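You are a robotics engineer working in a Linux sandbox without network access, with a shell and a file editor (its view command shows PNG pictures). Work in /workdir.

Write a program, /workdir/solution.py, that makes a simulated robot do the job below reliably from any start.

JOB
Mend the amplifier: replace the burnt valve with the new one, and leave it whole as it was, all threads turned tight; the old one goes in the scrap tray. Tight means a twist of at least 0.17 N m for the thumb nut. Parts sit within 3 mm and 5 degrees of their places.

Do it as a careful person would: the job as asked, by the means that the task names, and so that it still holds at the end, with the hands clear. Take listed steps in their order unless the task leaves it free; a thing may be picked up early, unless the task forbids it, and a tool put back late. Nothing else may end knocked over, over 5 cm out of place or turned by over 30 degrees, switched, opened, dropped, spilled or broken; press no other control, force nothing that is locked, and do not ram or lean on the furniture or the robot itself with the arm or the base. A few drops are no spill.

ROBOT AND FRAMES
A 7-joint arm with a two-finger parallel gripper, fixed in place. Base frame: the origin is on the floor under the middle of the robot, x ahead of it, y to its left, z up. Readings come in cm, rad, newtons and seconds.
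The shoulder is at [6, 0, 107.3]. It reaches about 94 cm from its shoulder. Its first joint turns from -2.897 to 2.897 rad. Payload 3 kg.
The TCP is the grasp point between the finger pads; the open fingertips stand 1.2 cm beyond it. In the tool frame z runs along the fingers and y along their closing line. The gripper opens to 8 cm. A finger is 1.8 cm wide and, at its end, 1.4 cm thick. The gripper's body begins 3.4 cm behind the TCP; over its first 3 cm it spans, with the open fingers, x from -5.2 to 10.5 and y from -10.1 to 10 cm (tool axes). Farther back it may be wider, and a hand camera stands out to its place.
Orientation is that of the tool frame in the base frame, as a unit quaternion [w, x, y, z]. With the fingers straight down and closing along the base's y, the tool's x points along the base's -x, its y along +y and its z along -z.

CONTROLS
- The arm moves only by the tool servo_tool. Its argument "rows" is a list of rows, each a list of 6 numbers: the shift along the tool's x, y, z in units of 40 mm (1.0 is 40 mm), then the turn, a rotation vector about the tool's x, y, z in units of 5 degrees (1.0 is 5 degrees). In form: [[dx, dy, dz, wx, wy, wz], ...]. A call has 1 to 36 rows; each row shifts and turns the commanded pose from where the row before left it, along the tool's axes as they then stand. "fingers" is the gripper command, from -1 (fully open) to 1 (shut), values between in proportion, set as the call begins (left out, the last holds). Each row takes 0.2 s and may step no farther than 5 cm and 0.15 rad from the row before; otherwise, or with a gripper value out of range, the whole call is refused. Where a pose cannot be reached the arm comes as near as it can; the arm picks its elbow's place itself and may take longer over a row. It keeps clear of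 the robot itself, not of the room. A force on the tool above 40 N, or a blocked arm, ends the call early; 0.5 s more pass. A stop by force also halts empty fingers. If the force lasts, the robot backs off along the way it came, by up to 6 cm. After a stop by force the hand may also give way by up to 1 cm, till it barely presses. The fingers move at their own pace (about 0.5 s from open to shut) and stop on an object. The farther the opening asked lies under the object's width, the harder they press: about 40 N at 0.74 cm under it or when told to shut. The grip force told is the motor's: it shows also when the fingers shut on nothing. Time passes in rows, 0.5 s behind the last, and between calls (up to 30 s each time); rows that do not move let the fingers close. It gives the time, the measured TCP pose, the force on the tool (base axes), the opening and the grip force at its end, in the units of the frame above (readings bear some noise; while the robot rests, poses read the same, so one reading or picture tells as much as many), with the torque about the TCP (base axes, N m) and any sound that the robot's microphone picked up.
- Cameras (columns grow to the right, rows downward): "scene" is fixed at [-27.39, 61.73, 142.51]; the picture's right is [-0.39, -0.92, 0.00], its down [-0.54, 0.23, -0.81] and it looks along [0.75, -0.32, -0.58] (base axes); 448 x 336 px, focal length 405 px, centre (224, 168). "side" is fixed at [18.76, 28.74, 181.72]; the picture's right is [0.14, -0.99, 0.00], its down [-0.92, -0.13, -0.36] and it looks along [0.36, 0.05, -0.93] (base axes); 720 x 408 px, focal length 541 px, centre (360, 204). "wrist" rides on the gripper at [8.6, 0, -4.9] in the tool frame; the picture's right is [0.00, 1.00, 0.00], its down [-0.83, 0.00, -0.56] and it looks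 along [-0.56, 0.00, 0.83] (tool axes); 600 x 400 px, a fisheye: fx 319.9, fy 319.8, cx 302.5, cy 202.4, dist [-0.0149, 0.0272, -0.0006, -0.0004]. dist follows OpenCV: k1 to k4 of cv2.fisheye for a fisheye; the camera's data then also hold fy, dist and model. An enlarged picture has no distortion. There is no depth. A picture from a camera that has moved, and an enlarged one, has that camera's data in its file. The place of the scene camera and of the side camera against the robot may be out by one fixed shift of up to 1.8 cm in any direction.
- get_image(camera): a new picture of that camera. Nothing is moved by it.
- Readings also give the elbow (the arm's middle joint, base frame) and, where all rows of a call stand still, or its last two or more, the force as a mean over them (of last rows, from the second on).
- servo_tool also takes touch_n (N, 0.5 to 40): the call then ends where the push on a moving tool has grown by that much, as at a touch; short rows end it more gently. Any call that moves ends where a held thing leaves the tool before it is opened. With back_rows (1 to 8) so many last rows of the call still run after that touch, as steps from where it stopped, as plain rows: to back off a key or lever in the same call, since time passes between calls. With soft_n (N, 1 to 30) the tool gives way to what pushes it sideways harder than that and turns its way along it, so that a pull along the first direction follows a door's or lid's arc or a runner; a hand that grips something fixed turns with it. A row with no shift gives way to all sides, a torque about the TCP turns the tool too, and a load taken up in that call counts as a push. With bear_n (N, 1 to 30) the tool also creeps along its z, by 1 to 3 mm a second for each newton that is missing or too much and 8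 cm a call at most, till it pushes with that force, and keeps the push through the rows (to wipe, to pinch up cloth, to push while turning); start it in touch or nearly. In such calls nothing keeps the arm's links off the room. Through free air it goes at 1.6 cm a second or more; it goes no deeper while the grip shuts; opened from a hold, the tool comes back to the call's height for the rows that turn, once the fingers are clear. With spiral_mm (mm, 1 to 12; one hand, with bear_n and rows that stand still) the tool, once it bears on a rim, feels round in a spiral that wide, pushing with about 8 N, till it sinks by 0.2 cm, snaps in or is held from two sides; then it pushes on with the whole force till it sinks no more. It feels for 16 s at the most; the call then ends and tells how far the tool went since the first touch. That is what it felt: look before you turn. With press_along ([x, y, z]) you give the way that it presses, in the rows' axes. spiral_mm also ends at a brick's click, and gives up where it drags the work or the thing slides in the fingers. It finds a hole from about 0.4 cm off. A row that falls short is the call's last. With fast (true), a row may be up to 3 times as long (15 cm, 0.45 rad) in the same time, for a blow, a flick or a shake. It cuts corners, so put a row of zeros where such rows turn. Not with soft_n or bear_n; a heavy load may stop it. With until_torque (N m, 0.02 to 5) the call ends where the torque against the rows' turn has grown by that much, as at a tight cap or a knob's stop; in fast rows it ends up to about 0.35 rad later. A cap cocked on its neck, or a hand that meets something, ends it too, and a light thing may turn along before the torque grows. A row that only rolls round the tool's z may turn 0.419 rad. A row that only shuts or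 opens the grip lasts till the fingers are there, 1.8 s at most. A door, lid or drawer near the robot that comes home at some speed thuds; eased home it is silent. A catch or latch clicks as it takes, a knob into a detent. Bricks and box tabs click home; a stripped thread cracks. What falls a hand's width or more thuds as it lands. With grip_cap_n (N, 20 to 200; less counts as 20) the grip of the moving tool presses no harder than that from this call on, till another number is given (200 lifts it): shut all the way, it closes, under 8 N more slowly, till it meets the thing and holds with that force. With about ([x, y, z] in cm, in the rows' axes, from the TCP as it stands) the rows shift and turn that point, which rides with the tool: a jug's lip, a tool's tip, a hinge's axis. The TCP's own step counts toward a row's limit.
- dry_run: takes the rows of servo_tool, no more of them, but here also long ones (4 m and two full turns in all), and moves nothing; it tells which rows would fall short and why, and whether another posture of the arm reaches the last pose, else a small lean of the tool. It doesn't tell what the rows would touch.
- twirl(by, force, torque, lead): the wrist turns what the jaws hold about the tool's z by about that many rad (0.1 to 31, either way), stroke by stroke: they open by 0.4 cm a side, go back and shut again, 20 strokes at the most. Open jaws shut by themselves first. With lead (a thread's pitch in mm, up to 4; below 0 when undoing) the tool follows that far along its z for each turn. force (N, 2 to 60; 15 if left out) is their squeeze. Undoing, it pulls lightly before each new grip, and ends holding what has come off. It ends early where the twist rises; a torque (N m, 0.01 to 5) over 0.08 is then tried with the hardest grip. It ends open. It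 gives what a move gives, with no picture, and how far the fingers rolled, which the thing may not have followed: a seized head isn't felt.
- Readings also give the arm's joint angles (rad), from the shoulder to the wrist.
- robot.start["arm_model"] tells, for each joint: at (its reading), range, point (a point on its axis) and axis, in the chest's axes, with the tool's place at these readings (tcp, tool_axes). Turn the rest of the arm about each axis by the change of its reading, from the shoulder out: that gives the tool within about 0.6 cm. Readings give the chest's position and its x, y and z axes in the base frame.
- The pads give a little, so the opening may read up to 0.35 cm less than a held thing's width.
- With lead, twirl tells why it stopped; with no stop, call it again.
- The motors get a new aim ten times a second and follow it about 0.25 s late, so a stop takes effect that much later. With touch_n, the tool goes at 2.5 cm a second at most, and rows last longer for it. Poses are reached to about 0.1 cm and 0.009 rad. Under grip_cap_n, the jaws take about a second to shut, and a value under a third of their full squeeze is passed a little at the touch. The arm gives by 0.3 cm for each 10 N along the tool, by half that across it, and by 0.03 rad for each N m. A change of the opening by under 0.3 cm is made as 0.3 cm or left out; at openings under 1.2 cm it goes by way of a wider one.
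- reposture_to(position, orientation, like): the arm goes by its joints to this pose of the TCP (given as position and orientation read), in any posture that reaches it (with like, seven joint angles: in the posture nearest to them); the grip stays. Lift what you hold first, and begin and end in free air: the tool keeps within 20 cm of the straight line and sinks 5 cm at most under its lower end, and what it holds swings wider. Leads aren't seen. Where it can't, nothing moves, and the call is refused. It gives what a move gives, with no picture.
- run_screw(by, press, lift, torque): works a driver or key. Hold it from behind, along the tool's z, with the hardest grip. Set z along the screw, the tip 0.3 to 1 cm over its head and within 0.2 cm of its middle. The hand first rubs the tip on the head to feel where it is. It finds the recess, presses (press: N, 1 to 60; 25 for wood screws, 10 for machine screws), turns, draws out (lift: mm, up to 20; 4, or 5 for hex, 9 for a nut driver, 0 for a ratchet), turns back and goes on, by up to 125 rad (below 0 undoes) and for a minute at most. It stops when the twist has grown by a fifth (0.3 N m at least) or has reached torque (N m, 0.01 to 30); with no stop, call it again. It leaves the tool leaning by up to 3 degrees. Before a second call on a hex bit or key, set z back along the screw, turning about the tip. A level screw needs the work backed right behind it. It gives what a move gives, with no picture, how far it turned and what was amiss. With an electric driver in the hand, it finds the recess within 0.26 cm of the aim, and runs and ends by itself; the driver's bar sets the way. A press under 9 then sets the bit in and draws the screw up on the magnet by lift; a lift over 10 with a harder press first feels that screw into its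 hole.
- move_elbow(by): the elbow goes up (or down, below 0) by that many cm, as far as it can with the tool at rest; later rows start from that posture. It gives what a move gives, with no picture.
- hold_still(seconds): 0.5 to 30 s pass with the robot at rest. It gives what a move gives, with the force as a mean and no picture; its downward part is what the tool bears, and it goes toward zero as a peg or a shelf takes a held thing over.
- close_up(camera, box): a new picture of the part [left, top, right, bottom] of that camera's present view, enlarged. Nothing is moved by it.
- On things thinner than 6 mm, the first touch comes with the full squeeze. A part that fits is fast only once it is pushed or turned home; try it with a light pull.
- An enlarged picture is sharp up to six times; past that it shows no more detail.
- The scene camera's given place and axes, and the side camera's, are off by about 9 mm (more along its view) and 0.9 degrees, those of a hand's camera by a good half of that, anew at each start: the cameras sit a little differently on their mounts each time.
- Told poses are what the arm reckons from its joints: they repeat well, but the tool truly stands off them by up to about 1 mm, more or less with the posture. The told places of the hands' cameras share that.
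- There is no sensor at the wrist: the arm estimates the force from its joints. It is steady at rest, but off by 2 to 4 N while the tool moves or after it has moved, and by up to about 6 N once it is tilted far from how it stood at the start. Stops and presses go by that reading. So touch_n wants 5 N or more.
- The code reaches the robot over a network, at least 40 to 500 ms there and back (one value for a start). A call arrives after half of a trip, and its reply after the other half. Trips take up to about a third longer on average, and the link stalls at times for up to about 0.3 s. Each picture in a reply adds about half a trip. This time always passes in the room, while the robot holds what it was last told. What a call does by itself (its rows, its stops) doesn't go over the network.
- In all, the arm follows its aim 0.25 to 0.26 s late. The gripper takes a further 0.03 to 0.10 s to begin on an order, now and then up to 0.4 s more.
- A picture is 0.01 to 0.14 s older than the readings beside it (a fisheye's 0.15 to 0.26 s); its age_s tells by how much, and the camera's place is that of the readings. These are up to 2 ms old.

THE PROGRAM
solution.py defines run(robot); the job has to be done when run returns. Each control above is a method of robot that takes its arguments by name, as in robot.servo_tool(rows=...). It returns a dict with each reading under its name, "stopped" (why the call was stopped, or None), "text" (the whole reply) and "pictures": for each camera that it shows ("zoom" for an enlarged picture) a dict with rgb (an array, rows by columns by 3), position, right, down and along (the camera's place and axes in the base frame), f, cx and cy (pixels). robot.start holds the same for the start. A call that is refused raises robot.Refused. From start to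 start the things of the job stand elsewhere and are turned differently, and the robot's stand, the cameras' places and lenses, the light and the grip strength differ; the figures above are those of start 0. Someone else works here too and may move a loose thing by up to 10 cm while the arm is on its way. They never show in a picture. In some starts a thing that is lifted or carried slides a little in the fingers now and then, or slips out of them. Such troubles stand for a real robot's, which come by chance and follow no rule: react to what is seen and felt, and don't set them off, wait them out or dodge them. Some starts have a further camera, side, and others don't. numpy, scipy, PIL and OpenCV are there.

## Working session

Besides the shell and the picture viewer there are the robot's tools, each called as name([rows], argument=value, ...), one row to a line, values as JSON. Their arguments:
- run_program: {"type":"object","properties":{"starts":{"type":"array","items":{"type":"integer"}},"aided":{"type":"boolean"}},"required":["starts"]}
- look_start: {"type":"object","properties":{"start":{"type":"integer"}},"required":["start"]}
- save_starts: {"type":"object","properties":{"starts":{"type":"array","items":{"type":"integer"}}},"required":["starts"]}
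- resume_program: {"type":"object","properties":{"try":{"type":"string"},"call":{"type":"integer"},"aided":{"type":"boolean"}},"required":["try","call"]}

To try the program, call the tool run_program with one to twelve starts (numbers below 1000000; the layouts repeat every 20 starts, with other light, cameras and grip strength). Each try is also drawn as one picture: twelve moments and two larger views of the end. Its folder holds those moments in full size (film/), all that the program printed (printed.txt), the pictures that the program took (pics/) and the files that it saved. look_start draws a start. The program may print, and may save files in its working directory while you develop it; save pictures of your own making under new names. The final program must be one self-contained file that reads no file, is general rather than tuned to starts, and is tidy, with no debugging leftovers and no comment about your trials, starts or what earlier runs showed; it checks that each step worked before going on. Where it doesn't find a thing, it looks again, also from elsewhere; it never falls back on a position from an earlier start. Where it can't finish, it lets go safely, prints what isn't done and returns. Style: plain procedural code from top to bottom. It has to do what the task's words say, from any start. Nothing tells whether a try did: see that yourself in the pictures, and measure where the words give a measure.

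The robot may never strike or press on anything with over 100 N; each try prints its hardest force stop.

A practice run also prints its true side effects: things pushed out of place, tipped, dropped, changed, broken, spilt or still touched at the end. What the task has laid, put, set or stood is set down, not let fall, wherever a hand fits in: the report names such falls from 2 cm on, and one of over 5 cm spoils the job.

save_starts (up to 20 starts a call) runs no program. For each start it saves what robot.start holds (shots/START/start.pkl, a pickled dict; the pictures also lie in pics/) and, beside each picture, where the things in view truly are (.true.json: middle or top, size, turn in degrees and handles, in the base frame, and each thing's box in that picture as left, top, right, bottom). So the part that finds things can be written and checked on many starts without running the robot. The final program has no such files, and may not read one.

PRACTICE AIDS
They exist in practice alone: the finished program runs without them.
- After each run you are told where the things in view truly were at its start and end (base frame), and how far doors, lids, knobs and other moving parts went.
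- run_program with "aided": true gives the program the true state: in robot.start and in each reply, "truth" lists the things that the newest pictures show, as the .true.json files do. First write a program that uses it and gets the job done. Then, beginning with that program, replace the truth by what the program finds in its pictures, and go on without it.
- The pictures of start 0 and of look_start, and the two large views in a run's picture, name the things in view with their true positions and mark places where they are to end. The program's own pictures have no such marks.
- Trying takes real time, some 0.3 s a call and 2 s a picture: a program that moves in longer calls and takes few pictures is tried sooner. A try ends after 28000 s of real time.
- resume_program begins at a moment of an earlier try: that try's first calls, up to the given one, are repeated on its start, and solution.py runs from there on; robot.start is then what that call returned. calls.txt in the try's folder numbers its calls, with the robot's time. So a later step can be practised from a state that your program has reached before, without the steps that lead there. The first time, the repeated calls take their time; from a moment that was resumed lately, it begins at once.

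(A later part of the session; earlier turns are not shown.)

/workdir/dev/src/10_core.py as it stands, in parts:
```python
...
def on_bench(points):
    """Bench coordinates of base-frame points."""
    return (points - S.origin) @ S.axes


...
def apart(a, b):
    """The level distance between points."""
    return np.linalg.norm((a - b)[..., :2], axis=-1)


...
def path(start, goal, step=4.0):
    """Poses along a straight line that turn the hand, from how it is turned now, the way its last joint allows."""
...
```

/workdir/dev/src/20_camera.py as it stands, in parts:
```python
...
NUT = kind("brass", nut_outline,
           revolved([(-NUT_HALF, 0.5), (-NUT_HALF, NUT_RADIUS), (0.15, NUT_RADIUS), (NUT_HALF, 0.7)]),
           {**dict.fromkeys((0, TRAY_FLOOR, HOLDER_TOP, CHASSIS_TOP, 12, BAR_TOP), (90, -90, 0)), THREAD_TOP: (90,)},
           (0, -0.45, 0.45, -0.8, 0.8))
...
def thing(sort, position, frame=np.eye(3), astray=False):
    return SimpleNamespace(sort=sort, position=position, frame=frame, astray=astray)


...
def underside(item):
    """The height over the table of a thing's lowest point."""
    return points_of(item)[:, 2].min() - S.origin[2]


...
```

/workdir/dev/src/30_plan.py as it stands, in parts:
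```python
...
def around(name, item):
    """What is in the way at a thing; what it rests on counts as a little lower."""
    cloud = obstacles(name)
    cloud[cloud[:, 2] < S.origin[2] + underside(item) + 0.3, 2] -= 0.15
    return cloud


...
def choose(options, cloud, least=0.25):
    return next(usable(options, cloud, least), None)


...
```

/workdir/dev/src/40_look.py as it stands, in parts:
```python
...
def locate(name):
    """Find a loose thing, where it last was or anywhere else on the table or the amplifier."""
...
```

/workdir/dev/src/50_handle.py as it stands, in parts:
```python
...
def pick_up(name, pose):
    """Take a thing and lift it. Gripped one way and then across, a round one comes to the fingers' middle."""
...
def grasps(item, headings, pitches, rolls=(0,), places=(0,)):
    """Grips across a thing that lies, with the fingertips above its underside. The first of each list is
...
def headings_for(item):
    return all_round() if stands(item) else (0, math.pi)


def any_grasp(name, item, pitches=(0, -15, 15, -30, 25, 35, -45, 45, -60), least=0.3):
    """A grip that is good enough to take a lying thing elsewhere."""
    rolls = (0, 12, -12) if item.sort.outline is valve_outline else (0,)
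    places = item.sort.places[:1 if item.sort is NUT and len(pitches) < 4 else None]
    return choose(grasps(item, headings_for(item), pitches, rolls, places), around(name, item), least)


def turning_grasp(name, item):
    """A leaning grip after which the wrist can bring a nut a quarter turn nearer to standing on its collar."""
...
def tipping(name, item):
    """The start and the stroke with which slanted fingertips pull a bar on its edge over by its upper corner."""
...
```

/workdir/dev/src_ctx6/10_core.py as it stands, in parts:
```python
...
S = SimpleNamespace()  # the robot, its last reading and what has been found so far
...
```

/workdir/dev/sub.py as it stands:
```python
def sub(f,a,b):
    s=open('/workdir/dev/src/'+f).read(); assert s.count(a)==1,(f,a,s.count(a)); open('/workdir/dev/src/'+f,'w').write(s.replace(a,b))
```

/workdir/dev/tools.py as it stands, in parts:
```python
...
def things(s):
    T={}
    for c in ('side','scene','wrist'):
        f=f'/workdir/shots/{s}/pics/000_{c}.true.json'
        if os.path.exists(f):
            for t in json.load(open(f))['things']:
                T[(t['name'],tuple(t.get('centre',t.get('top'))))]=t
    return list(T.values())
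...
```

```bash
cd /workdir && cat dev/src/50_handle.py
```

```text
# ---------------------------------------------------------------- taking and putting

LOW_PITCHES = (-48, 27)  # the most that the hand can lean, in degrees, with its fingertips at the table
PRESS_LEANS = [*itertools.product((0, 10, 20, 30, 45, -15, -30, -45), [0]), *itertools.product((0, 15, -45), (20, -20))]


def must_choose(options, *spared):
    pose = choose(options, obstacles(*spared))
    if pose is None:
        raise Mishap("the hand has no room")
    return pose


def still_there(name):
    """Check from where the hand hovers, if it can be seen from there, that a loose thing has not been moved."""
    values = contrasts([without_others(look(), name)], S.things[name], [0.35])
    dbg("still there", name, round(np.isfinite(values).mean(), 2), round(np.nansum(values) / (1 + np.isfinite(values).sum()), 2))
    if np.isfinite(values).mean() > 0.4 and np.nanmean(values) < 0.22:
        S.things[name].astray = True
        raise Mishap(f"the {name} is no longer where it was")


def reach_for(pose, name=None):
    """Bring the open fingers down round a thing; a named one is looked at once more on the way."""
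    fingers(pose.width)
    travel(pose.position + 4.5 * UP, pose.frame)
    if name:
        still_there(name)
    if feel(pose.position, step=0.3):
        raise Mishap("the fingers met something on their way down")


def grip(name):
    """Shut the fingers on a thing, which has to prove as wide as it should be."""
    item = S.things[name]
    fingers(0)
    if not -0.55 < S.width - 2 * item.sort.half[1] < 0.2:
        raise Mishap(f"the {name} is not between the fingers")
    S.holding, S.grip = name, seen_from(S, item)


def release(width):
    S.things[S.holding] = held_at(S.position, S.frame)
    fingers(width)


def pick_up(name, pose):
    """Take a thing and lift it. Gripped one way and then across, a round one comes to the fingers' middle."""
    reach_for(pose, name)
    grip(name)
    if pose.across is not None:
        centre = S.position.copy()
        release(pose.width - 1)
        go(centre, pose.across)
        grip(name)
        S.grip.position[0] = 0.0
    rise(3)


def ease():
    """Take the push off the tool after it has borne on something."""
    for _ in range(4):
        rest()
        if S.force[2] < 4:
            break
        servo([[*(0.01 * S.force[2] * S.frame[2]), 0, 0, 0]])
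    aim_at_reading()


def set_down(pose):
    """Lower the held thing to a pose, or till it is borne, and let go of it."""
    if not feel(pose.position + 1.2 * UP, step=0.35):
        feel(pose.position - 1.0 * UP, pose.position[2])
    if S.position[2] > pose.position[2] + 4:
        raise Mishap(f"the {S.holding} did not come to rest where it should")
    release(pose.width)
    rise(4)


# ---------------------------------------------------------------- grips

def off_centre(item, along):
    """The cost of taking a thing away from its best place."""
    return abs(along) * (3.0 if item.sort is NUT else 0.4)


def grasps(item, headings, pitches, rolls=(0,), places=(0,)):
    """Grips across a thing that lies, with the fingertips above its underside. The first of each list is
    the best; headings count from the thing's own, so at 0 the camera looks toward a valve's pins."""
    heading, dip = angles_of(item.frame)
    base = lying(heading, 0 if item.sort is NUT else dip)
    depth, options = depth_of(item.sort, base.T @ item.frame), []
    extras = (0, 0.45) if depth > 1.5 else (0,)
    for heading, pitch, roll, along, extra, spare in itertools.product(headings, pitches, rolls, places, extras, (2, 1)):
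        spin, width = turn([roll * DEG, 0, 0]), 2 * item.sort.half[1] + spare
        frame = spin @ hand(heading, pitch * DEG)
        raised = max(0.15, extent(-UP, frame, finger_boxes(width)) + 0.2 - depth) + extra
        if raised < 2.2 - depth or item.sort is NUT:
            offset = along * level(heading if item.sort is NUT else 0) + raised * UP
            position, frame = item.position + base @ spin @ offset, base @ frame
            cost = 0.04 * abs(pitch - pitches[0]) + 0.05 * abs(roll) + off_centre(item, along - places[0]) + extra
            options.append(option(cost - 0.5 * spare + 0.1 * swing(position, frame), position, frame, width))
    return options


def headings_for(item):
    return all_round() if stands(item) else (0, math.pi)


def any_grasp(name, item, pitches=(0, -15, 15, -30, 25, 35, -45, 45, -60), least=0.3):
    """A grip that is good enough to take a lying thing elsewhere."""
    rolls = (0, 12, -12) if item.sort.outline is valve_outline else (0,)
    places = item.sort.places[:1 if item.sort is NUT and len(pitches) < 4 else None]
    return choose(grasps(item, headings_for(item), pitches, rolls, places), around(name, item), least)


def turning_grasp(name, item):
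    """A leaning grip after which the wrist can bring a nut a quarter turn nearer to standing on its collar."""
    if item.sort is not NUT:
        return None
    tilt = math.pi / 2 - angles_of(item.frame)[1]
    return choose([pose for pose in grasps(item, headings_for(item), LOW_PITCHES)
                   if abs(laying(seen_from(pose, item))[1]) < tilt - 1], around(name, item))


def cross_turn(pose, cloud):
    """The hand's frame a quarter turn on, if it has room to go there; else None."""
    off = split(pose.position, pose.frame)[1] - easy_heading(pose.position)
    for way in (-1, 1) if off > 0 else (1, -1):
        frames = [turn(way * angle * DEG * UP) @ pose.frame for angle in (22, 45, 68, 90)]
        if all(clearance(pose.position, frame, pose.width - 1, cloud) > 0.3 for frame in frames):
            return frames[-1] if reachable(pose.position, frames[-1], cloud) else None
    return None


def top_grasp(name, item, height):
    """A grip from straight above on a round thing that stands, with a second one across if there is room."""
    position, cloud = item.position + height * UP, obstacles(name)
    poses = usable([option(0.3 * swing(position, hand(heading)), position, hand(heading), 2 * item.sort.half[1] + 2.2)
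                    for heading in all_round()], cloud)
    first = None
    for pose in poses:
        pose.across, first = cross_turn(pose, cloud), first or pose
        if pose.across is not None:
            return pose
    return first


# ---------------------------------------------------------------- making room

def laying(held):
    """The hand's pitch for laying down a thing that is held so, and the tilt from upright that it will rest at."""
    choices = []
    for tilt in np.array((0, 90, -90, 180) if held.sort is NUT else (90, -90)) * DEG:
        wish = wrap(held.lean + tilt)
        pitch = np.clip(wish, *np.array(LOW_PITCHES) * DEG)
        choices.append((max(abs(wish - pitch), 20 * DEG), pitch, tilt))
    return min(choices, key=lambda choice: choice[0])[1:]


def park(suits):
    """Put the held thing down on a free part of the table, if possible one that suits it."""
    name, sort, cloud = S.holding, S.grip.sort, obstacles()
    pitch, tilt = laying(S.grip)
    low = cKDTree(cloud[cloud[:, 2] < S.origin[2] + 6, :2])
    spots = np.array([bench(u, v, 0) for u in range(-40, 40, 2) for v in range(-21, 12)])
    options = []
    for heading in all_round(12):
        frame = hand(heading, pitch)
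        load, resting = held_at(0 * UP, frame), lying(heading, math.pi / 2 - tilt)
        height = max(-points_of(load)[:, 2].min(), extent(-UP, frame, finger_boxes(S.width)) + 0.2)
        feet = spots[:, None] + box_points(-sort.half, sort.half, 3.0) @ resting.T
        room = np.minimum(low.query(feet[..., :2])[0], 0.8 * from_edge(feet)).min(axis=1)
        costs = 20 / room.clip(0.1, 8) + 0.08 * apart(spots, S.position)
        if name != "new valve" and "new valve" not in S.fitted:
            costs += 0.3 * np.maximum(0, 14 - apart(feet, S.things["holder"].position).min(axis=1))
        costs[room < 2.0] = np.inf
        for _ in range(25):
            best = costs.argmin()
            if np.isfinite(costs[best]):
                position = spots[best] - load.position * [1, 1, 0] + height * UP
                options.append(option(costs[best] + 0.3 * swing(position, frame), position, frame, S.width + 1.5))
                options[-1].laid = thing(sort, spots[best] + depth_of(sort, resting) * UP, resting)
            costs[apart(spots, spots[best]) < 2.5] = np.inf
    pose = (next((pose for pose in itertools.islice(usable(options, cloud), 80) if suits(pose.laid)), None)
            or must_choose(options))
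    dbg("park", name, on_bench(pose.position).round(1), round(pitch / DEG), round(tilt / DEG))
    travel(pose.position + 5 * UP, pose.frame)
    set_down(pose)
    S.things[name].frame = pose.laid.frame


def presses(name):
    """The poses in which shut fingertips can bear on top of a thing, the plainest first."""
    item = S.things[name]
    base = lying(angles_of(item.frame)[0])
    local, options = item.sort.points @ item.frame.T @ base, []
    for heading, (pitch, roll), along in itertools.product(all_round(), PRESS_LEANS, item.sort.places):
        frame = hand(heading, pitch * DEG, roll * DEG)
        offset = along * ((0.6 if pitch else 1.25) * level(heading) if item.sort is NUT else base[:, 0])
        top = item.position + offset + local[abs(local[:, 0] - along) < 1.1, 2].max() * UP
        position = top - frame @ ([0.8, 1.3, 1.2] * np.sign(-frame[2].round(3)))
        cost = 0.1 * abs(pitch) + 0.2 * abs(roll) + off_centre(item, along) + 0.5 * abs(frame[:, 0] @ base[:, 1])
        options.append(option(cost + 0.1 * swing(position, frame), position, frame, 0))
    return usable(options, around(name, item))


def stroke_for(name, poses, shift, longest):
    """Where the fingertips start to move a thing part of a shift, and how far they go; None without room for that.
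    Under them a valve slides along its length, but rolls across it, half as far as they do."""
    item = S.things[name]
    cloud, across = around(name, item), item.frame[:, 1]
    rolled = across * (shift @ across) * (item.sort.outline is valve_outline)
    share = 1 / max(1, np.linalg.norm(shift + rolled) / longest, np.linalg.norm(rolled) / 1.8)
    stroke = share * (shift + rolled)
    for pose in poses:
        start = pose.position - share * rolled / 2 * (pose.frame[2, 2] < -0.999)
        if all(choose([option(0, point, pose.frame, 0)], cloud) for point in (start + stroke - 0.3 * UP, start)):
            return option(0, start, pose.frame, 0), stroke
    return None


def shifts_from(name):
    """The straight shifts that a thing has room for, the shortest first, and those that take it over an edge."""
    item, cloud = S.things[name], obstacles(name)
    floor, base = S.origin[2] + underside(item), lying(angles_of(item.frame)[0])
    walls, ground = cloud[cloud[:, 2] > floor + 0.4], cKDTree(cloud[abs(cloud[:, 2] - floor) < 0.5, :2])
    room, shifts, falls = min(room_for(item, walls) - 0.15, 0.4), [], []
    for way in [level(heading) for heading in all_round(16)] + [*base.T[:2], *-base.T[:2]] * (not stands(item)):
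        for length in range(1, 15):
            moved = thing(item.sort, item.position + length * way, item.frame)
            if room_for(moved, walls) < room or from_edge(points_of(moved)).min() < 1.0:
                break
            if underside(item) > 1.5 and ground.query(moved.position[:2])[0] > 0.5:
                falls.append(length * way)
                break
            shifts.append(length * way)
    return [sorted(found, key=lambda shift: np.linalg.norm(shift @ base * [1, 1.3, 0])) for found in (shifts, falls)]


def way_out(name):
    """The start and the stroke of a nudge toward the nearest place where a hemmed-in thing can be gripped.
    If no straight way leads there, it goes off what it lies on, or else any way that is open."""
    item, poses = S.things[name], list(itertools.islice(presses(name), 60))
    shifts, falls = shifts_from(name)
    pitches = (0,) if underside(item) < 1.5 else (0, -30, 35)
    goals = (shift for shift in shifts if any_grasp(name, thing(item.sort, item.position + shift, item.frame),
                                                    pitches, 0.34))
    first, again = itertools.tee(goals)
    chances = sorted(shifts, key=lambda shift: -np.linalg.norm(shift) * S.dice.uniform(0.3, 1))
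    for tried, longest in ((first, 5), (again, 2), (falls, 5), (falls, 2), (chances, 5), (chances, 2)):
        for shift in tried if poses else ():
            found = stroke_for(name, poses, shift, longest)
            if found:
                dbg("nudge", name, (shift @ S.axes).round(1), (found[1] @ S.axes).round(1), (found[0].frame[:, 2] @ S.axes).round(2), tried is falls, tried is chances)
                return found
    raise Mishap(f"the {name} cannot be got at")


def nudge(name, pose, stroke):
    """Move a thing under a light press of the fingertips."""
    travel(pose.position + 4.5 * UP, pose.frame)
    still_there(name)
    fingers(0)
    go(pose.position + 1.0 * UP, step=1.0)
    if feel(pose.position - 0.5 * UP, pose.position[2], step=0.08):
        move(S.aim[0] + stroke, step=0.15, loaded=True, bear_n=5, press_along=[float(x) for x in -S.frame[2]])
        aim_at_reading()
    go(S.aim[0] + 0.6 * UP, step=0.1)
    rise(3)
    fingers(8)


def tipping(name, item):
    """The start and the stroke with which slanted fingertips pull a bar on its edge over by its upper corner."""
    if item.sort is not BAR_ON_EDGE or underside(item) > 0.3:
        return None
    cloud = obstacles(name)
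    for way in sorted((item.frame[:, 1], -item.frame[:, 1]), key=lambda way: -way @ S.axes[:, 1]):
        frame = hand(heading_of(-way), 20 * DEG)
        position = item.position + 0.5 * way + item.sort.half[2] * UP - 1.2 * frame[:, 2]
        fallen = thing(BAR, item.position + 1.9 * way - 0.7 * UP, item.frame)
        if (room_for(fallen, cloud) > 0.5 and from_edge(fallen.position) > 3
                and clearance(position + 1.8 * way - 1.4 * UP, frame, 0, cloud) > 0.3):
            pose = choose([option(0, position, frame, 0)], cloud)
            if pose is not None:
                return pose, 1.8 * way
    return None


def take_anyhow(name):
    """Pick up a lying thing with whatever grip there is room for, or else tip it over or shift it to more room."""
    item = S.things[name]
    push = tipping(name, item)
    pose = None if push else turning_grasp(name, item) or any_grasp(name, item)
    return pick_up(name, pose) if pose else nudge(name, *(push or way_out(name)))


def lay_ready(name, grasp_for, take=take_anyhow):
    """Get a thing, held or loose, to rest so that grasp_for has a grip for it, and return that grip."""
    for _ in range(14):
        if S.holding:
            park(lambda item: tipping(name, item) or grasp_for(name, item) or turning_grasp(name, item))
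        pose = grasp_for(name, locate(name))
        if pose is not None:
            return pose
        take(name)
    raise Mishap(f"the {name} cannot be brought to a free place")
```

```bash
cd /workdir && cat dev/src/60_fasten.py dev/src/70_valves.py dev/src/80_job.py
```

```text
# ---------------------------------------------------------------- the nuts

def stud(side, z):
    return bench(side * STUD_U, 0, z)


def nut_name(side):
    return "left nut" if side < 0 else "right nut"


def nut_grasp(name, nut):
    """The centring grip for a nut that stands on its collar on the table."""
    pose = top_grasp(name, nut, NUT_HALF + 0.15) if on_its_foot(nut) and underside(nut) < 0.25 else None
    return pose if pose and pose.across is not None else None


def twirl(**options):
    take_reading(S.robot.twirl(**options))
    aim_at_reading()


def feel_studs():
    """Grip each nut two ways: the hand gives toward the stud, which tells where that stands."""
    tops = []
    for side in (-1, 1):
        top = stud(side, NUT_TOP)
        fingers(4.5)
        for angle in (-45, 45, -45):
            frame = hand(easy_heading(top) + angle * DEG)
            if apart(S.position, top) > 1:
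                reach_for(option(0, top + 0.15 * UP, frame, 4.5))
            else:
                go(top + 0.15 * UP, frame)
            grip(nut_name(side))
            rest()
            top = top + S.frame[:, 1] * ((S.position - top) @ S.frame[:, 1]) * [1, 1, 0]
            dbg("stud", side, on_bench(top).round(3))
            fingers(4.5)
        tops.append(top)
        rise(3)
    set_bench(np.array(tops))


def unscrew(name, top):
    frame = hand(easy_heading(top))
    reach_for(option(0, top + 0.15 * UP, frame, 4.0))
    for height in (0.35, 0.55, 0.55, 0.55, 0.55, 0.55, 0.55):
        twirl(by=-31, force=20, lead=-1.0)
        if "come off" in S.stopped:
            break
        go(top + height * UP, frame)
    else:
        raise Mishap(f"the {name} does not come off")
    grip(name)
    S.grip = gripped(NUT, (NUT_HALF + 0.15) * UP, 0.0)
    S.fitted.discard(name)
    rise(2)


def take_nut(name):
    """Take up a loose nut, which may have fallen back on a stud."""
    for side in (-1, 1):
        if np.linalg.norm(S.things[name].position - stud(side, NUT_TOP)) < 1.2:
            return unscrew(name, stud(side, THREAD_TOP + 2 * NUT_HALF))
    return take_anyhow(name)


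def take_nut_off(side):
    name = nut_name(side)
    if name in S.fitted:
        unscrew(name, stud(side, NUT_TOP))
    return lay_ready(name, nut_grasp, take_nut)


def lower_onto(seat, frame, complaint):
    """Lower the held thing over a stud or two, feeling round for them if it comes to rest too high."""
    travel(seat + 3 * UP, frame)
    feel(seat - 0.3 * UP, seat[2])
    if S.position[2] > seat[2] + 0.3:
        servo([STILL] * 4, bear_n=10, spiral_mm=4)
        ease()
        if S.position[2] > seat[2] + 0.45:
            raise Mishap(complaint)


def put_nut_on(side):
    """Set a nut on its stud and run it down till it bears on the bar."""
    name = nut_name(side)
    pick_up(name, take_nut_off(side))
    frame = hand(easy_heading(stud(side, 0)))
    lower_onto(stud(side, THREAD_TOP + NUT_HALF) - frame @ S.grip.position, frame,
               f"the {name} does not go on its stud")
    release(3.4)
    S.fitted.add(name)
    S.things[name] = seated_nut(side)
    for height in (0.45, 0.25, 0.15, 0.15, 0.15):
        twirl(by=25, force=40, lead=1.0, torque=0.25)
        if "rose" in S.stopped:
            break
        go(stud(side, NUT_TOP + height), frame)
    else:
        raise Mishap(f"the {name} does not take its thread")
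    fingers(4.0)
    rise(3)


def twists(top, headings, free=0.0):
    """Turn the hand step by step; the twist after each step, less what the wrist reads when it is free."""
    found = []
    for heading in headings:
        move(top, hand(heading), loaded=True)
        found.append(S.reading["moment"][2] - free)
        if S.holding and found[-1] > FIRM_TWIST:
            break
    return np.array(found)


def tighten(side):
    """Turn a nut with the hardest grip till the twist is firm or the pads keep riding over its knurl."""
    name, top = nut_name(side), stud(side, NUT_TOP + 0.12)
    headings = easy_heading(top) + np.arange(50, -50, -5) * DEG
    reach_for(option(0, top, hand(headings[0]), 4.0))
    free = twists(top, headings[1:13]).mean()
    for _ in range(12):
        go(top, hand(headings[0]))
        grip(name)
        last = twists(top, headings[1:], free)[-12:]
        dbg("twist", side, round(free, 2), (100 * last).round().astype(int))
        fingers(4.0)
        if last[-1] > FIRM_TWIST or (last.mean() > 0.1 and (last > TIGHT_TWIST + 0.04).sum() > 1):
            rise(3)
            return
    raise Mishap(f"the {name} does not get tight")


# ---------------------------------------------------------------- the bar

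def bar_grasp(name, bar):
    """The grip from above on the middle of the bar, if that lies flat on the table."""
    if bar.position[2] > S.origin[2] + BAR_HALF + 0.25:
        return None
    return choose(grasps(bar, (0, math.pi), [0]), obstacles(name), 0.4)


def take_bar_off():
    if "bar" in S.fitted:
        S.things["bar"] = seated_bar()
        reach_for(must_choose(grasps(seated_bar(), (0, math.pi), [0]), "bar", "left valve", "right valve"))
        grip("bar")
        S.fitted.remove("bar")
        go(S.aim[0] + 3.5 * UP, step=0.5)
    return lay_ready("bar", bar_grasp)


def put_bar_on():
    """Put the bar back over its studs, the same way round as it was."""
    pick_up("bar", take_bar_off())
    middle = seated_bar().position
    frames = sorted((hand(S.back + way * math.pi / 2) for way in (1, -1)),
                    key=lambda frame: -(frame @ S.grip.frame[:, 0]) @ S.axes[:, 0])
    frame = frames[0] if reachable(middle + UP, frames[0]) else frames[1]
    lower_onto(middle - frame @ S.grip.position, frame, "the bar does not go on its studs")
    release(4.5)
    S.fitted.add("bar")
    S.things["bar"] = seated_bar()
    rise(4)


# ---------------------------------------------------------------- the old valve

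def check_grip():
    """Look at the held valve; if it has swung round between the pads, note that and start afresh."""
    view, held = look(), S.grip
    fits = {}
    for angle in np.arange(-70, 71, 2) * DEG:
        S.grip = gripped(held.sort, turn([0, angle, 0]) @ held.position, held.lean + angle)
        fits[angle] = (fit_of([view], held_at(S.position, S.frame), (0.3, 0.12)), S.grip)
    angle = max(fits, key=lambda angle: fits[angle][0])
    swung = abs(angle) > 17 * DEG and fits[angle][0] > fits[0][0] + 0.2
    dbg("grip check", round(angle / DEG), round(fits[angle][0], 2), round(fits[0][0], 2))
    S.grip = fits[angle][1] if swung else held
    if swung:
        raise Mishap(f"the {S.holding} has swung round in the fingers")


def find_burnt_valve():
    """The burnt valve is the one with the darker glass."""
    view = look_down(bench(0, 0, VALVE_TOP), 18)
    shades = {side: np.nanmedian(sample(view, "dark", bench(side * SOCKET_U, 0, VALVE_TOP - 0.4) + square(0.7, 0.1)))
              for side in (-1, 1)}
    dbg("shades", shades)
    if not abs(shades[1] - shades[-1]) > 0.3:
        raise Mishap("the burnt valve cannot be told from the good one")
    S.side = max(shades, key=shades.get)
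    del S.things["left valve" if S.side < 0 else "right valve"]
    S.things["old valve"] = seated_valve(OLD_VALVE, S.side)
    S.fitted.add("old valve")


def pull_old_valve():
    """Grip it where it stands, from the front and leaning, so that the wrist can lay it down afterwards."""
    name = "old valve"
    options = [option(0.1 * (45 - pitch) + 0.5 * height, S.things[name].position + height * UP,
                      hand(S.back + aside * DEG, pitch * DEG), 4.2)
               for pitch in (45, 40, 35, 30, 25) for aside in range(-60, 61, 10) for height in (2.35, 2.85, 3.25)]
    reach_for(must_choose(options, name))
    grip(name)
    S.fitted.discard(name)
    go(S.aim[0] + 2.5 * UP, step=0.3)


def tray_layings(tray):
    """Poses that lay the held valve in the tray, level or with its pins a little down."""
    options, cloud = [], obstacles()
    for heading, dip, along in itertools.product(all_round(), (2, 10, 16, 22, 28, 36, 44), (-3, -1.5, 0, 1.5, 3)):
        frame = hand(heading, S.grip.lean - math.copysign(90 - dip, S.grip.lean) * DEG)
        height = TRAY_FLOOR - TRAY.half[2] + depth_of(OLD_VALVE, frame @ S.grip.frame)
        position = tray.position + along * tray.frame[:, 0] + height * UP - frame @ S.grip.position
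        room = room_for(held_at(position, frame), cloud)
        if room > 0.8:
            options.append(option(0.1 * dip + 1.5 / room, position, frame, 4.2))
    return options


def in_tray(item):
    tray = S.things["tray"]
    inside = (abs((points_of(item) - tray.position) @ tray.frame) < TRAY.half + 0.2)[:, :2].all()
    return inside and underside(item) < TRAY_FLOOR + 0.6


def scrap_old_valve():
    name = "old valve"
    tray = locate("tray")
    for _ in range(12):
        if S.holding:
            pose = must_choose(tray_layings(tray))
            travel(pose.position + 5 * UP, pose.frame)
            check_grip()
            still_there("tray")
            set_down(pose)
        elif name in S.fitted or stands(locate(name)):
            pull_old_valve()
        elif in_tray(S.things[name]):
            return
        else:
            take_anyhow(name)
    raise Mishap("the old valve does not stay in the tray")


# ---------------------------------------------------------------- the new valve

def in_holder():
    """The new valve as it stands in the holder."""
    return thing(NEW_VALVE, S.things["holder"].position + (HOLDER_TOP / 2 + VALVE_FOOT) * UP, upright(S.back))


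def standing_poses(held):
    """The poses in which the hand can stand a valve that is held so in the holder, the best first."""
    options = []
    for heading in all_round(36):
        frame = hand(heading, held.lean)
        position = in_holder().position - frame @ held.position
        options.append(option(0.3 * swing(position, frame), position, frame, 5.0))
    return usable(options, obstacles("new valve"))


def lifting_leans():
    """The heading and the pitches at which a lying valve can be gripped to end upright in the holder."""
    valve = thing(NEW_VALVE, bench(0, 0, BASE_RADIUS))
    for heading, pitches in ((math.pi, (-45, -48, -41)), (0, (25, 20))):
        helds = [seen_from(grasps(valve, [heading], [pitch], [0], [-2.0])[0], valve) for pitch in pitches]
        pitches = [pitch for pitch, held in zip(pitches, helds) if list(itertools.islice(standing_poses(held), 2, 3))]
        if pitches:
            return [heading], pitches
    raise Mishap("the hand has no room at the holder")


def lifting_grasp(name, valve):
    """A leaning grip on a valve that lies on the table, from which the wrist can stand it up."""
    if valve.position[2] > S.origin[2] + BASE_RADIUS + 0.3:
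        return None
    return choose(grasps(valve, *S.lifting_leans, [0], (-2.0, -2.6)), obstacles(name), 0.4)


def put_in_holder():
    """Stand the held new valve in the holder, trying round about if its pins miss the hole."""
    pose = next(standing_poses(S.grip), None)
    if pose is None:
        raise Mishap("the hand has no room at the holder")
    travel(pose.position + 4 * UP, pose.frame)
    check_grip()
    still_there("holder")
    ahead = heading_of(np.cross(pose.frame[:, 1], UP))
    for offset in [0 * UP] + [r * level(ahead + a * DEG) for r in (0.25, 0.5) for a in (0, 180, 60, 240, 120, 300)]:
        go(pose.position + offset + 2.2 * UP, step=1.0)
        if not feel(pose.position + offset - 0.8 * UP, pose.position[2]):
            break
        if S.position[2] < pose.position[2] + 0.8:
            release(pose.width)
            rise(5)
            return
        rise(0.7)
    S.things["holder"].astray = True
    raise Mishap("the new valve does not go into the holder")


def stand_new_valve():
    """Stand the new valve up in the holder, unless it stands; where there is no room for that, shift it first."""
    name = "new valve"
    if S.holding and (S.things["holder"].astray or abs(S.grip.lean) > 10 * DEG):
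        park(lambda valve: lifting_grasp(name, valve))
    if not S.holding:
        if on_its_foot(S.things[name]) and on_its_foot(locate(name)):
            return
        locate("holder")
        S.lifting_leans = lifting_leans()
        pose = lay_ready(name, lifting_grasp)
        S.things[name].frame = lying(angles_of(S.things[name].frame)[0], -VALVE_SLOPE)
        pick_up(name, pose)
    put_in_holder()
    if not on_its_foot(locate(name)):
        raise Mishap("the new valve does not stand")


def find_holes(sunk):
    """Turn the held valve under a light push till its pins sink in; a twist against it may mean that they have."""
    first = S.frame
    for _ in range(24):
        if S.position[2] < sunk or turn_between(first, S.frame)[2] > 60 * DEG:
            break
        servo([[0, 0, 0, 0, 0, 0.15]] * 12, bear_n=5, until_torque=0.15)
        if S.stopped and S.position[2] > sunk:
            servo([STILL] * 4, bear_n=12)
    if S.position[2] > sunk:
        ease()
        raise Mishap("the new valve's pins do not find their holes")


def push_home():
    """Push the held valve down till it snaps in, rocking it a little if it sticks."""
    S.heard = ""
    for rock in (0, 0.1, 0.15, 0.2):
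        servo([[0, 0, 0, 0, 0, rock * way] for way in (-1, -1, 1, 1, 1, -1, 0, 0, 0, 0)], bear_n=30)
        if "snap" in S.heard:
            break
    ease()
    if "snap" not in S.heard:
        raise Mishap("the new valve does not snap home")


def plug_new_valve():
    name = "new valve"
    stand_new_valve()
    pose = top_grasp(name, S.things[name], 2.65)
    if pose is None:
        raise Mishap("the hand has no room at the new valve")
    pick_up(name, pose)
    frame = hand(S.back + S.side * math.pi / 2 + 25 * DEG)
    seat = seated_valve(NEW_VALVE, S.side).position - frame @ S.grip.position
    travel(seat + 3 * UP, frame)
    check_grip()
    feel(seat - 0.2 * UP, seat[2] + 1.05)
    if S.position[2] > seat[2] + 2:
        raise Mishap("the new valve does not come down on its socket")
    find_holes(max(seat[2], S.position[2] - 1.3) + 0.6)
    push_home()
    release(4.6)
    S.fitted.add(name)
    S.things[name] = seated_valve(NEW_VALVE, S.side)
    rise(5)


# ---------------------------------------------------------------- the job

def check_whole():
    """Look the amplifier over: bar and nuts have to show where they belong."""
    above = look_down(bench(0, 0, NUT_TOP), 20)
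    for name in ("bar", "left nut", "right nut"):
        item = S.things[name]
        dbg("whole", name, round(fit_of([above], item, [0.4]), 2))
        if fit_of([above], item, [0.4]) < 0.35 and fit_of([look_at(name, item, 20, above)], item, [0.4]) < 0.35:
            raise Mishap(f"the {name} does not show in its place")


def carry_out(step, *arguments):
    """Do a step, and after a mishap get clear and do it again; False if it cannot be finished."""
    for setbacks in range(8):
        S.setbacks = max(0, setbacks - 1)
        dbg("=== step", step.__name__, arguments)
        try:
            step(*arguments)
            return True
        except (Mishap, S.robot.Refused) as mishap:
            print("Setback:", mishap)
            dbg("!!! mishap", mishap)
            get_clear()
    return False


def get_clear():
    try:
        if not S.holding:
            fingers(max(S.width, 4.5))
        move(S.aim[0] + 3 * UP, step=1.0)
    except (Mishap, S.robot.Refused) as mishap:
        print("Setback:", mishap)


def let_go():
    """Put down what is still held, on a free spot or else straight below, and take the hand away."""
    if S.holding and S.setbacks < 3:
        park(lambda item: True)
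    elif S.holding:
        feel(np.array([*S.position[:2], S.origin[2]]), step=0.3)
        release(S.width + 1.5)
    rise(6)


STEPS = [("find the amplifier", find_amplifier),
         ("measure where the amplifier stands", calibrate),
         ("map the table", survey),
         ("stand the new valve in its holder", stand_new_valve),
         ("feel where the studs are", feel_studs),
         ("take off the left nut", take_nut_off, -1),
         ("take off the right nut", take_nut_off, 1),
         ("take off the bar", take_bar_off),
         ("find the burnt valve", find_burnt_valve),
         ("lay the burnt valve in the scrap tray", scrap_old_valve),
         ("plug in the new valve", plug_new_valve),
         ("put the bar back", put_bar_on),
         ("put the left nut back", put_nut_on, -1),
         ("put the right nut back", put_nut_on, 1),
         ("tighten the left nut", tighten, -1),
         ("tighten the right nut", tighten, 1),
         ("see that the burnt valve is still in the tray", scrap_old_valve),
         ("look the amplifier over", check_whole)]


def run(robot):
    S.robot, S.holding, S.heard = robot, None, ""
    S.dice = np.random.default_rng(0)
    S.wood, S.camera_error = (0.25, -0.45), np.zeros(6)
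    S.lifting_leans = ([math.pi], [-45])
    S.fitted = {"left nut", "right nut", "bar"}
    take_reading(robot.start)
    aim_at_reading()
    read_arm_model(robot.start)
    S.camera = (np.array(robot.start["pictures"]["wrist"]["position"]) - S.position) @ S.frame
    for done, (_, step, *arguments) in enumerate(STEPS):
        if not carry_out(step, *arguments):
            carry_out(let_go)
            print("Not done:", "; ".join(words for words, *_ in STEPS[done:]))
            return
    print("The amplifier is mended.")
```

```bash
cd /workdir && cp -r dev/src dev/src_ctx7 && python3 - <<'E'
import sys
sys.path.insert(0,'dev')
from sub import sub
f='dev/src/50_handle.py'
sub(f,'''def park(suits):
''','''def put_by(name):
    """Whether a thing has to wait while others are carried about."""
    return name != "new valve" and "new valve" not in S.fitted


def in_porch(points):
    """Whether points lie right in front of the amplifier, where what slips would land."""
    u, v, _ = np.moveaxis(on_bench(points), -1, 0)
    return (abs(u) < 19) & (v < 0)


def park(suits):
''')
sub(f,'''        if name != "new valve" and "new valve" not in S.fitted:
            costs += 0.3 * np.maximum(0, 14 - apart(feet, S.things["holder"].position).min(axis=1))
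''','''        if put_by(name):
            costs += 0.3 * np.maximum(0, 14 - apart(feet, S.things["holder"].position).min(axis=1))
            costs += 6 * in_porch(feet).any(axis=1)
''')
sub(f,'''    for _ in range(14):
        if S.holding:
            park(lambda item: tipping(name, item) or grasp_for(name, item) or turning_grasp(name, item))
        pose = grasp_for(name, locate(name))
        if pose is not None:
            return pose
        take(name)
''','''    for _ in range(14):
        parking = bool(S.holding)
        if parking:
            park(lambda item: tipping(name, item) or grasp_for(name, item) or turning_grasp(name, item))
        pose = grasp_for(name, locate(name))
        if pose is None:
            take(name)
        elif put_by(name) and in_porch(S.things[name].position) and not parking:
            pick_up(name, pose)
        else:
            return pose
''')
sub(f,'''def any_grasp(name, item, pitches=(0, -15, 15, -30, 25, 35, -45, 45, -60), least=0.3):
    """A grip that is good enough to take a lying thing elsewhere."""
    rolls = (0, 12, -12) if item.sort.outline is valve_outline else (0,)
    places = item.sort.places[:1 if item.sort is NUT and len(pitches) < 4 else None]
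    return choose(grasps(item, headings_for(item), pitches, rolls, places), around(name, item), least)
''','''def any_grasp(name, item, plain=False):
    """A grip that is good enough to take a lying thing elsewhere; a plain one has room to spare."""
    pitches, places = (0, -15, 15, -30, 25, 35, -45, 45, -60), item.sort.places
    rolls = (0, 12, -12) if item.sort.outline is valve_outline else (0,)
    if plain:
        pitches, places = (0,) if underside(item) < 1.5 else (0, -30, 35), (0,) if item.sort is NUT else places
    return choose(grasps(item, headings_for(item), pitches, rolls, places), around(name, item), 0.34 if plain else 0.3)
''')
sub(f,'''    pitches = (0,) if underside(item) < 1.5 else (0, -30, 35)
    goals = (shift for shift in shifts if any_grasp(name, thing(item.sort, item.position + shift, item.frame),
                                                    pitches, 0.34))
''','''    goals = (shift for shift in shifts if any_grasp(name, thing(item.sort, item.position + shift, item.frame), True))
''')
E
dev/build.sh dev; cat dev/debug.py; cat dev/ev.sh; cat dev/log.sh; ls runs | tail -5
```

```text
# ======== development only
_logfile = open("log.txt", "w")
def dbg(*a):
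    print(*a, file=_logfile, flush=True)

def peek():
    look()
    return "peek"

_KEYS = {'bar': 'retainer bar', 'old valve': 'burnt valve', 'new valve': 'valve', 'holder': 'valve holder', 'tray': 'scrap tray'}
def truth(name):
    c = [t for t in getattr(S, "truth", []) if t["name"] == _KEYS.get(name, "thumb nut")]
    others = [it.position for n, it in S.things.items() if n != name and not it.astray and n[-3:] == name[-3:] and n != "old valve" and name != "old valve"]
    c = [t for t in c if all(np.linalg.norm(np.array(t.get("centre", t.get("top"))) - p) > 1.2 for p in others)]
    if not c: return "T?"
    t = min(c, key=lambda t: np.linalg.norm(np.array(t.get("centre", t.get("top"))) - S.things[name].position))
    return "T%s %d t%d" % (on_bench(np.array(t.get("centre", t.get("top")))).round(1), (t["yaw"] - S.back / DEG + 270) % 360 - 180, t.get("tilt", 0))

import pickle as _pk, io as _io
_SORTS = {k: v for k, v in globals().items() if isinstance(v, SimpleNamespace) and hasattr(v, "outline")}
def _dump(obj, path):
    class P(_pk.Pickler):
        def persistent_id(self, o):
            return next((k for k, v in _SORTS.items() if v is o), None) if isinstance(o, SimpleNamespace) else None
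    with open(path, "wb") as f: P(f).dump(obj)
def _loads(b):
    class U(_pk.Unpickler):
        def persistent_load(self, k): return _SORTS[k]
    return U(_io.BytesIO(b)).load()

class _Log:
    def __init__(self, robot):
        self._r = robot; self.Refused = robot.Refused; self.start = robot.start; self.n = 0; self.saved = 0
    def __getattr__(self, name):
        f = getattr(self._r, name)
        def call(**kw):
            import sys
            fr, who = sys._getframe(1), []
            while fr and len(who) < 12:
                if fr.f_code.co_name not in ("servo", "move", "call", "_run", "run", "<module>", "<lambda>"): who.append(fr.f_code.co_name)
                if fr.f_code.co_name == "run": break
                fr = fr.f_back
            full = "<".join(who); who = "<".join([w for w in who if w not in ("go", "carry_out", "look_past")][:3])
            try:
                r = f(**kw)
            except Exception as e:
                self.n += 1
                dbg("   #%d %s REFUSED %s [%s]" % (self.n, name, e, who)); raise
            self.n += 1
            if "truth" in r: S.truth = r["truth"]
            if "position" in r:
                p = np.array(r["position"])
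                b = np.round(on_bench(p), 2).tolist() if hasattr(S, "origin") else p
                o = {k: (len(v) if k == "rows" else round(v, 2) if isinstance(v, float) else v) for k, v in kw.items() if k not in ("like", "position", "orientation")}
                dbg("   #%d %.0fs %s %s -> %s F%s Mz%.2f w%.2f g%.0f q%s %s %s [%s]" % (self.n, r["t"], name[:6], o, b, r["ft_force"], r["moment"][2], r["gripper_width"], r["grip_force"], np.round(r["joint angles"], 2).tolist(), (r["stopped"] or "")[:110], r.get("heard") or "", who))
            else:
                dbg("   #%d %s %s [%s]" % (self.n, name, {k: v for k, v in kw.items() if k != "rows"}, who))
                if r.get("pictures"):
                    import pickle
                    pic = dict(next(iter(r["pictures"].values())))
                    pic["rgb"] = cv2.imencode(".png", pic["rgb"])[1].tobytes()
                    st = {k: v for k, v in vars(S).items() if k not in ("robot", "reading", "views", "maps")}
                    st["reading"] = {k: v for k, v in getattr(S, "reading", {}).items() if k != "pictures"}
                    st["who"] = full
                    _dump((pic, st), "p%03d.pkl" % self.n)
            return r
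        return call

_run = run
def run(robot):
    import time
    try:
        _run(_Log(robot))
        dbg("cpu", round(time.process_time()))
    except Exception as e:
        import traceback
        dbg(traceback.format_exc()); print("CRASH", repr(e)[:100])

# resume support: the state is saved before each top-level step
_carry_out, _depth, _index = carry_out, [0], [0]
def carry_out(step, *a):
    if _depth[0] == 0:
        _index[0] += 1
        if "RESUME" in globals():
            st = _loads(RESUME)
            if _index[0] < st["index"]: return True
            if _index[0] == st["index"]:
                vars(S).update(st["S"]); S.robot.n = st["n"]
        _dump({"index": _index[0], "n": S.robot.n, "S": {k: v for k, v in vars(S).items() if k not in ("robot", "reading")}}, "state_%02d.pkl" % _index[0])
        dbg("=== STATE", _index[0], "call", S.robot.n)
    _depth[0] += 1
    try:
        return _carry_out(step, *a)
    finally:
        _depth[0] -= 1
if "RESUME" in globals():
    read_arm_model = lambda start: None
    _run0 = run
    def run(robot):
        robot.start.setdefault("pictures", {})
        robot.start["pictures"] = {"wrist": {"position": [0, 0, 0]}}
        _run0(robot)
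#!/bin/bash
# usage: ev.sh rundir [regex]  -> event lines with the call number before them
awk '{ if (match($0,/^   #[0-9]+/)) { n=substr($1,2)+0; if ($0 ~ /left the tool|40 N|thud|REFUSED|crack/) print n": "substr($0,index($0,"->"),28) " SLIP/STOP " substr($0,length($0)-60) } else if ($0 !~ /^peek|^=== STATE|^camera|^stud/) print n": "$0 }' $1/log.txt | grep -E "${2:-.}" | sed 's/  */ /g; s/np.float[0-9]*//g' | cut -c1-${W:-130}
#!/bin/bash
# usage: log.sh rundir [from [to]]  compact log
d=$1; a=${2:-0}; b=${3:-99999}
awk -v a=$a -v b=$b '{ if (match($0,/^   #[0-9]+/)) { n=substr($1,2)+0 } if (n>=a && n<=b) print }' $d/log.txt | sed "s/ q\[[^]]*\]//; s/servo_ //; s/'//g; s/the force on the tool changed by as much[^[]*/TOUCH /; s/^   #/#/; s/  */ /g; s/, /,/g" | cut -c1-${W:-190}
038_start43
038_start47
038_start53
038_start56
038_start58Traceback (most recent call last):
  File "<stdin>", line 5, in <module>
  File "/workdir/dev/sub.py", line 2, in sub
    s=open('/workdir/dev/src/'+f).read(); assert s.count(a)==1,(f,a,s.count(a)); open('/workdir/dev/src/'+f,'w').write(s.replace(a,b))
      ~~~~^^^^^^^^^^^^^^^^^^^^^^^
FileNotFoundError: [Errno 2] No such file or directory: '/workdir/dev/src/dev/src/50_handle.py'
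```

```bash
cd /workdir && python3 - <<'E'
import sys
sys.path.insert(0,'dev')
from sub import sub
f='50_handle.py'
sub(f,'''def park(suits):
''','''def put_by(name):
    """Whether a thing has to wait while others are carried about."""
    return name != "new valve" and "new valve" not in S.fitted


def in_porch(points):
    """Whether points lie right in front of the amplifier, where what slips would land."""
    u, v, _ = np.moveaxis(on_bench(points), -1, 0)
    return (abs(u) < 19) & (v < 0)


def park(suits):
''')
sub(f,'''        if name != "new valve" and "new valve" not in S.fitted:
            costs += 0.3 * np.maximum(0, 14 - apart(feet, S.things["holder"].position).min(axis=1))
''','''        if put_by(name):
            costs += 0.3 * np.maximum(0, 14 - apart(feet, S.things["holder"].position).min(axis=1))
            costs += 6 * in_porch(feet).any(axis=1)
''')
sub(f,'''    for _ in range(14):
        if S.holding:
            park(lambda item: tipping(name, item) or grasp_for(name, item) or turning_grasp(name, item))
        pose = grasp_for(name, locate(name))
        if pose is not None:
            return pose
        take(name)
''','''    for _ in range(14):
        parking = bool(S.holding)
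        if parking:
            park(lambda item: tipping(name, item) or grasp_for(name, item) or turning_grasp(name, item))
        pose = grasp_for(name, locate(name))
        if pose is None:
            take(name)
        elif put_by(name) and in_porch(S.things[name].position) and not parking:
            pick_up(name, pose)
        else:
            return pose
''')
sub(f,'''def any_grasp(name, item, pitches=(0, -15, 15, -30, 25, 35, -45, 45, -60), least=0.3):
    """A grip that is good enough to take a lying thing elsewhere."""
    rolls = (0, 12, -12) if item.sort.outline is valve_outline else (0,)
    places = item.sort.places[:1 if item.sort is NUT and len(pitches) < 4 else None]
    return choose(grasps(item, headings_for(item), pitches, rolls, places), around(name, item), least)
''','''def any_grasp(name, item, plain=False):
    """A grip that is good enough to take a lying thing elsewhere; a plain one has room to spare."""
    pitches, places = (0, -15, 15, -30, 25, 35, -45, 45, -60), item.sort.places
    rolls = (0, 12, -12) if item.sort.outline is valve_outline else (0,)
    if plain:
        pitches = (0,) if underside(item) < 1.5 else (0, -30, 35)
        places = (0,) if item.sort is NUT else places
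    return choose(grasps(item, headings_for(item), pitches, rolls, places), around(name, item), 0.34 if plain else 0.3)
''')
sub(f,'''    pitches = (0,) if underside(item) < 1.5 else (0, -30, 35)
    goals = (shift for shift in shifts if any_grasp(name, thing(item.sort, item.position + shift, item.frame),
                                                    pitches, 0.34))
''','''    goals = (shift for shift in shifts if any_grasp(name, thing(item.sort, item.position + shift, item.frame), True))
''')
E
dev/build.sh dev; grep -n "any_grasp" dev/src/*.py tmp/mc.py; for s in 27 34 43 47 53; do W=110 dev/ev.sh runs/038_start$s park | tr '\n' ' '; echo; done
```

```text
dev/src/50_handle.py:112:def any_grasp(name, item, plain=False):
dev/src/50_handle.py:263:    goals = (shift for shift in shifts if any_grasp(name, thing(item.sort, item.position + shift, item.frame), True))
dev/src/50_handle.py:310:    pose = None if push else turning_grasp(name, item) or any_grasp(name, item)

69: park new valve [-28.2 -6.3 2.1] 0 90 146: park left nut [-28. 1. 1.5] 0 0 149: -> [-9.17, -8.48, 13.95] F[- SLIP/STOP .37, 0.6, 2.2, -0.34, 0.66, -3.57] thud [follow<travel<park] 
71: park new valve [-39.7 4. 2.2] 0 -90 159: park left nut [-38. 5. 1.5] 0 0 162: -> [-19.47, -3.76, 13.82] F[ SLIP/STOP 5, 1.08, 2.25, -0.73, 0.76, -3.19] thud [follow<travel<park] 255: park left nut [-40. -8. 1.4] 0 0 277: park right nut [ 14. -12. 1.5] 0 0 323: park right nut [ 8.5 -12.9 1.7] -48 90 342: park right nut [ 16.1 -13. 1.4] 0 -90 361: park right nut [ 14.2 -12.4 1.7] -48 0 379: park bar [38. -1. 1.4] 0 90 502: park bar [38. -3. 1.5] 0 90 558: park bar [38. -9.5 1.6] -15 90 
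84: park new valve [-40. 7. 2.3] 0 90 85: -> [-25.74, -1.85, 5.32] F[- SLIP/STOP commanded pose is now the measured one [follow<travel<park] 109: park new valve [-40. 7. 2.2] 0 -90 188: park left nut [-40. 4. 1.5] 0 0 190: -> [-13.32, -6.86, 13.91] F[ SLIP/STOP 44, 0.33, 2.03, -0.22, 0.7, -3.56] thud [follow<travel<park] 236: park left nut [-38. 6. 1.4] 0 0 263: park left nut [-39.2 1.5 1.7] 27 -90 283: park left nut [-39.7 3.8 1.7] 27 0 307: park right nut [ 14. -12. 1.5] 0 0 309: -> [10.81, -9.64, 13.95] F[0 SLIP/STOP 2, 0.07, 1.86, -0.05, 0.77, -2.63] thud [follow<travel<park] 334: park right nut [ 14. -12. 1.6] 15 0 355: park right nut [ 14. -14. 1.6] 15 0 371: park bar [ 38.1 -14. 1.4] 0 -90 
118: park new valve [-39.8 -1.7 2.1] 0 -90 145: park new valve [-39.8 -2.7 1.7] 0 90 223: park left nut [-38. 5. 1.5] 0 0 226: -> [-19.48, -3.65, 13.97] F[ SLIP/STOP 1, 0.87, 2.01, -0.64, 0.82, -3.22] thud [follow<travel<park] 268: park left nut [-38. 5. 1.6] 15 0 291: park right nut [ 14. -12. 1.5] 0 0 294: -> [9.22, -5.3, 16.9] F[-0.3 SLIP/STOP 8, 0.88, 2.08, -0.52, 0.81, -3.59] thud [follow<travel<park] awk: fatal: cannot open file `runs/038_start27/log.txt' for reading: No such file or directory
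```

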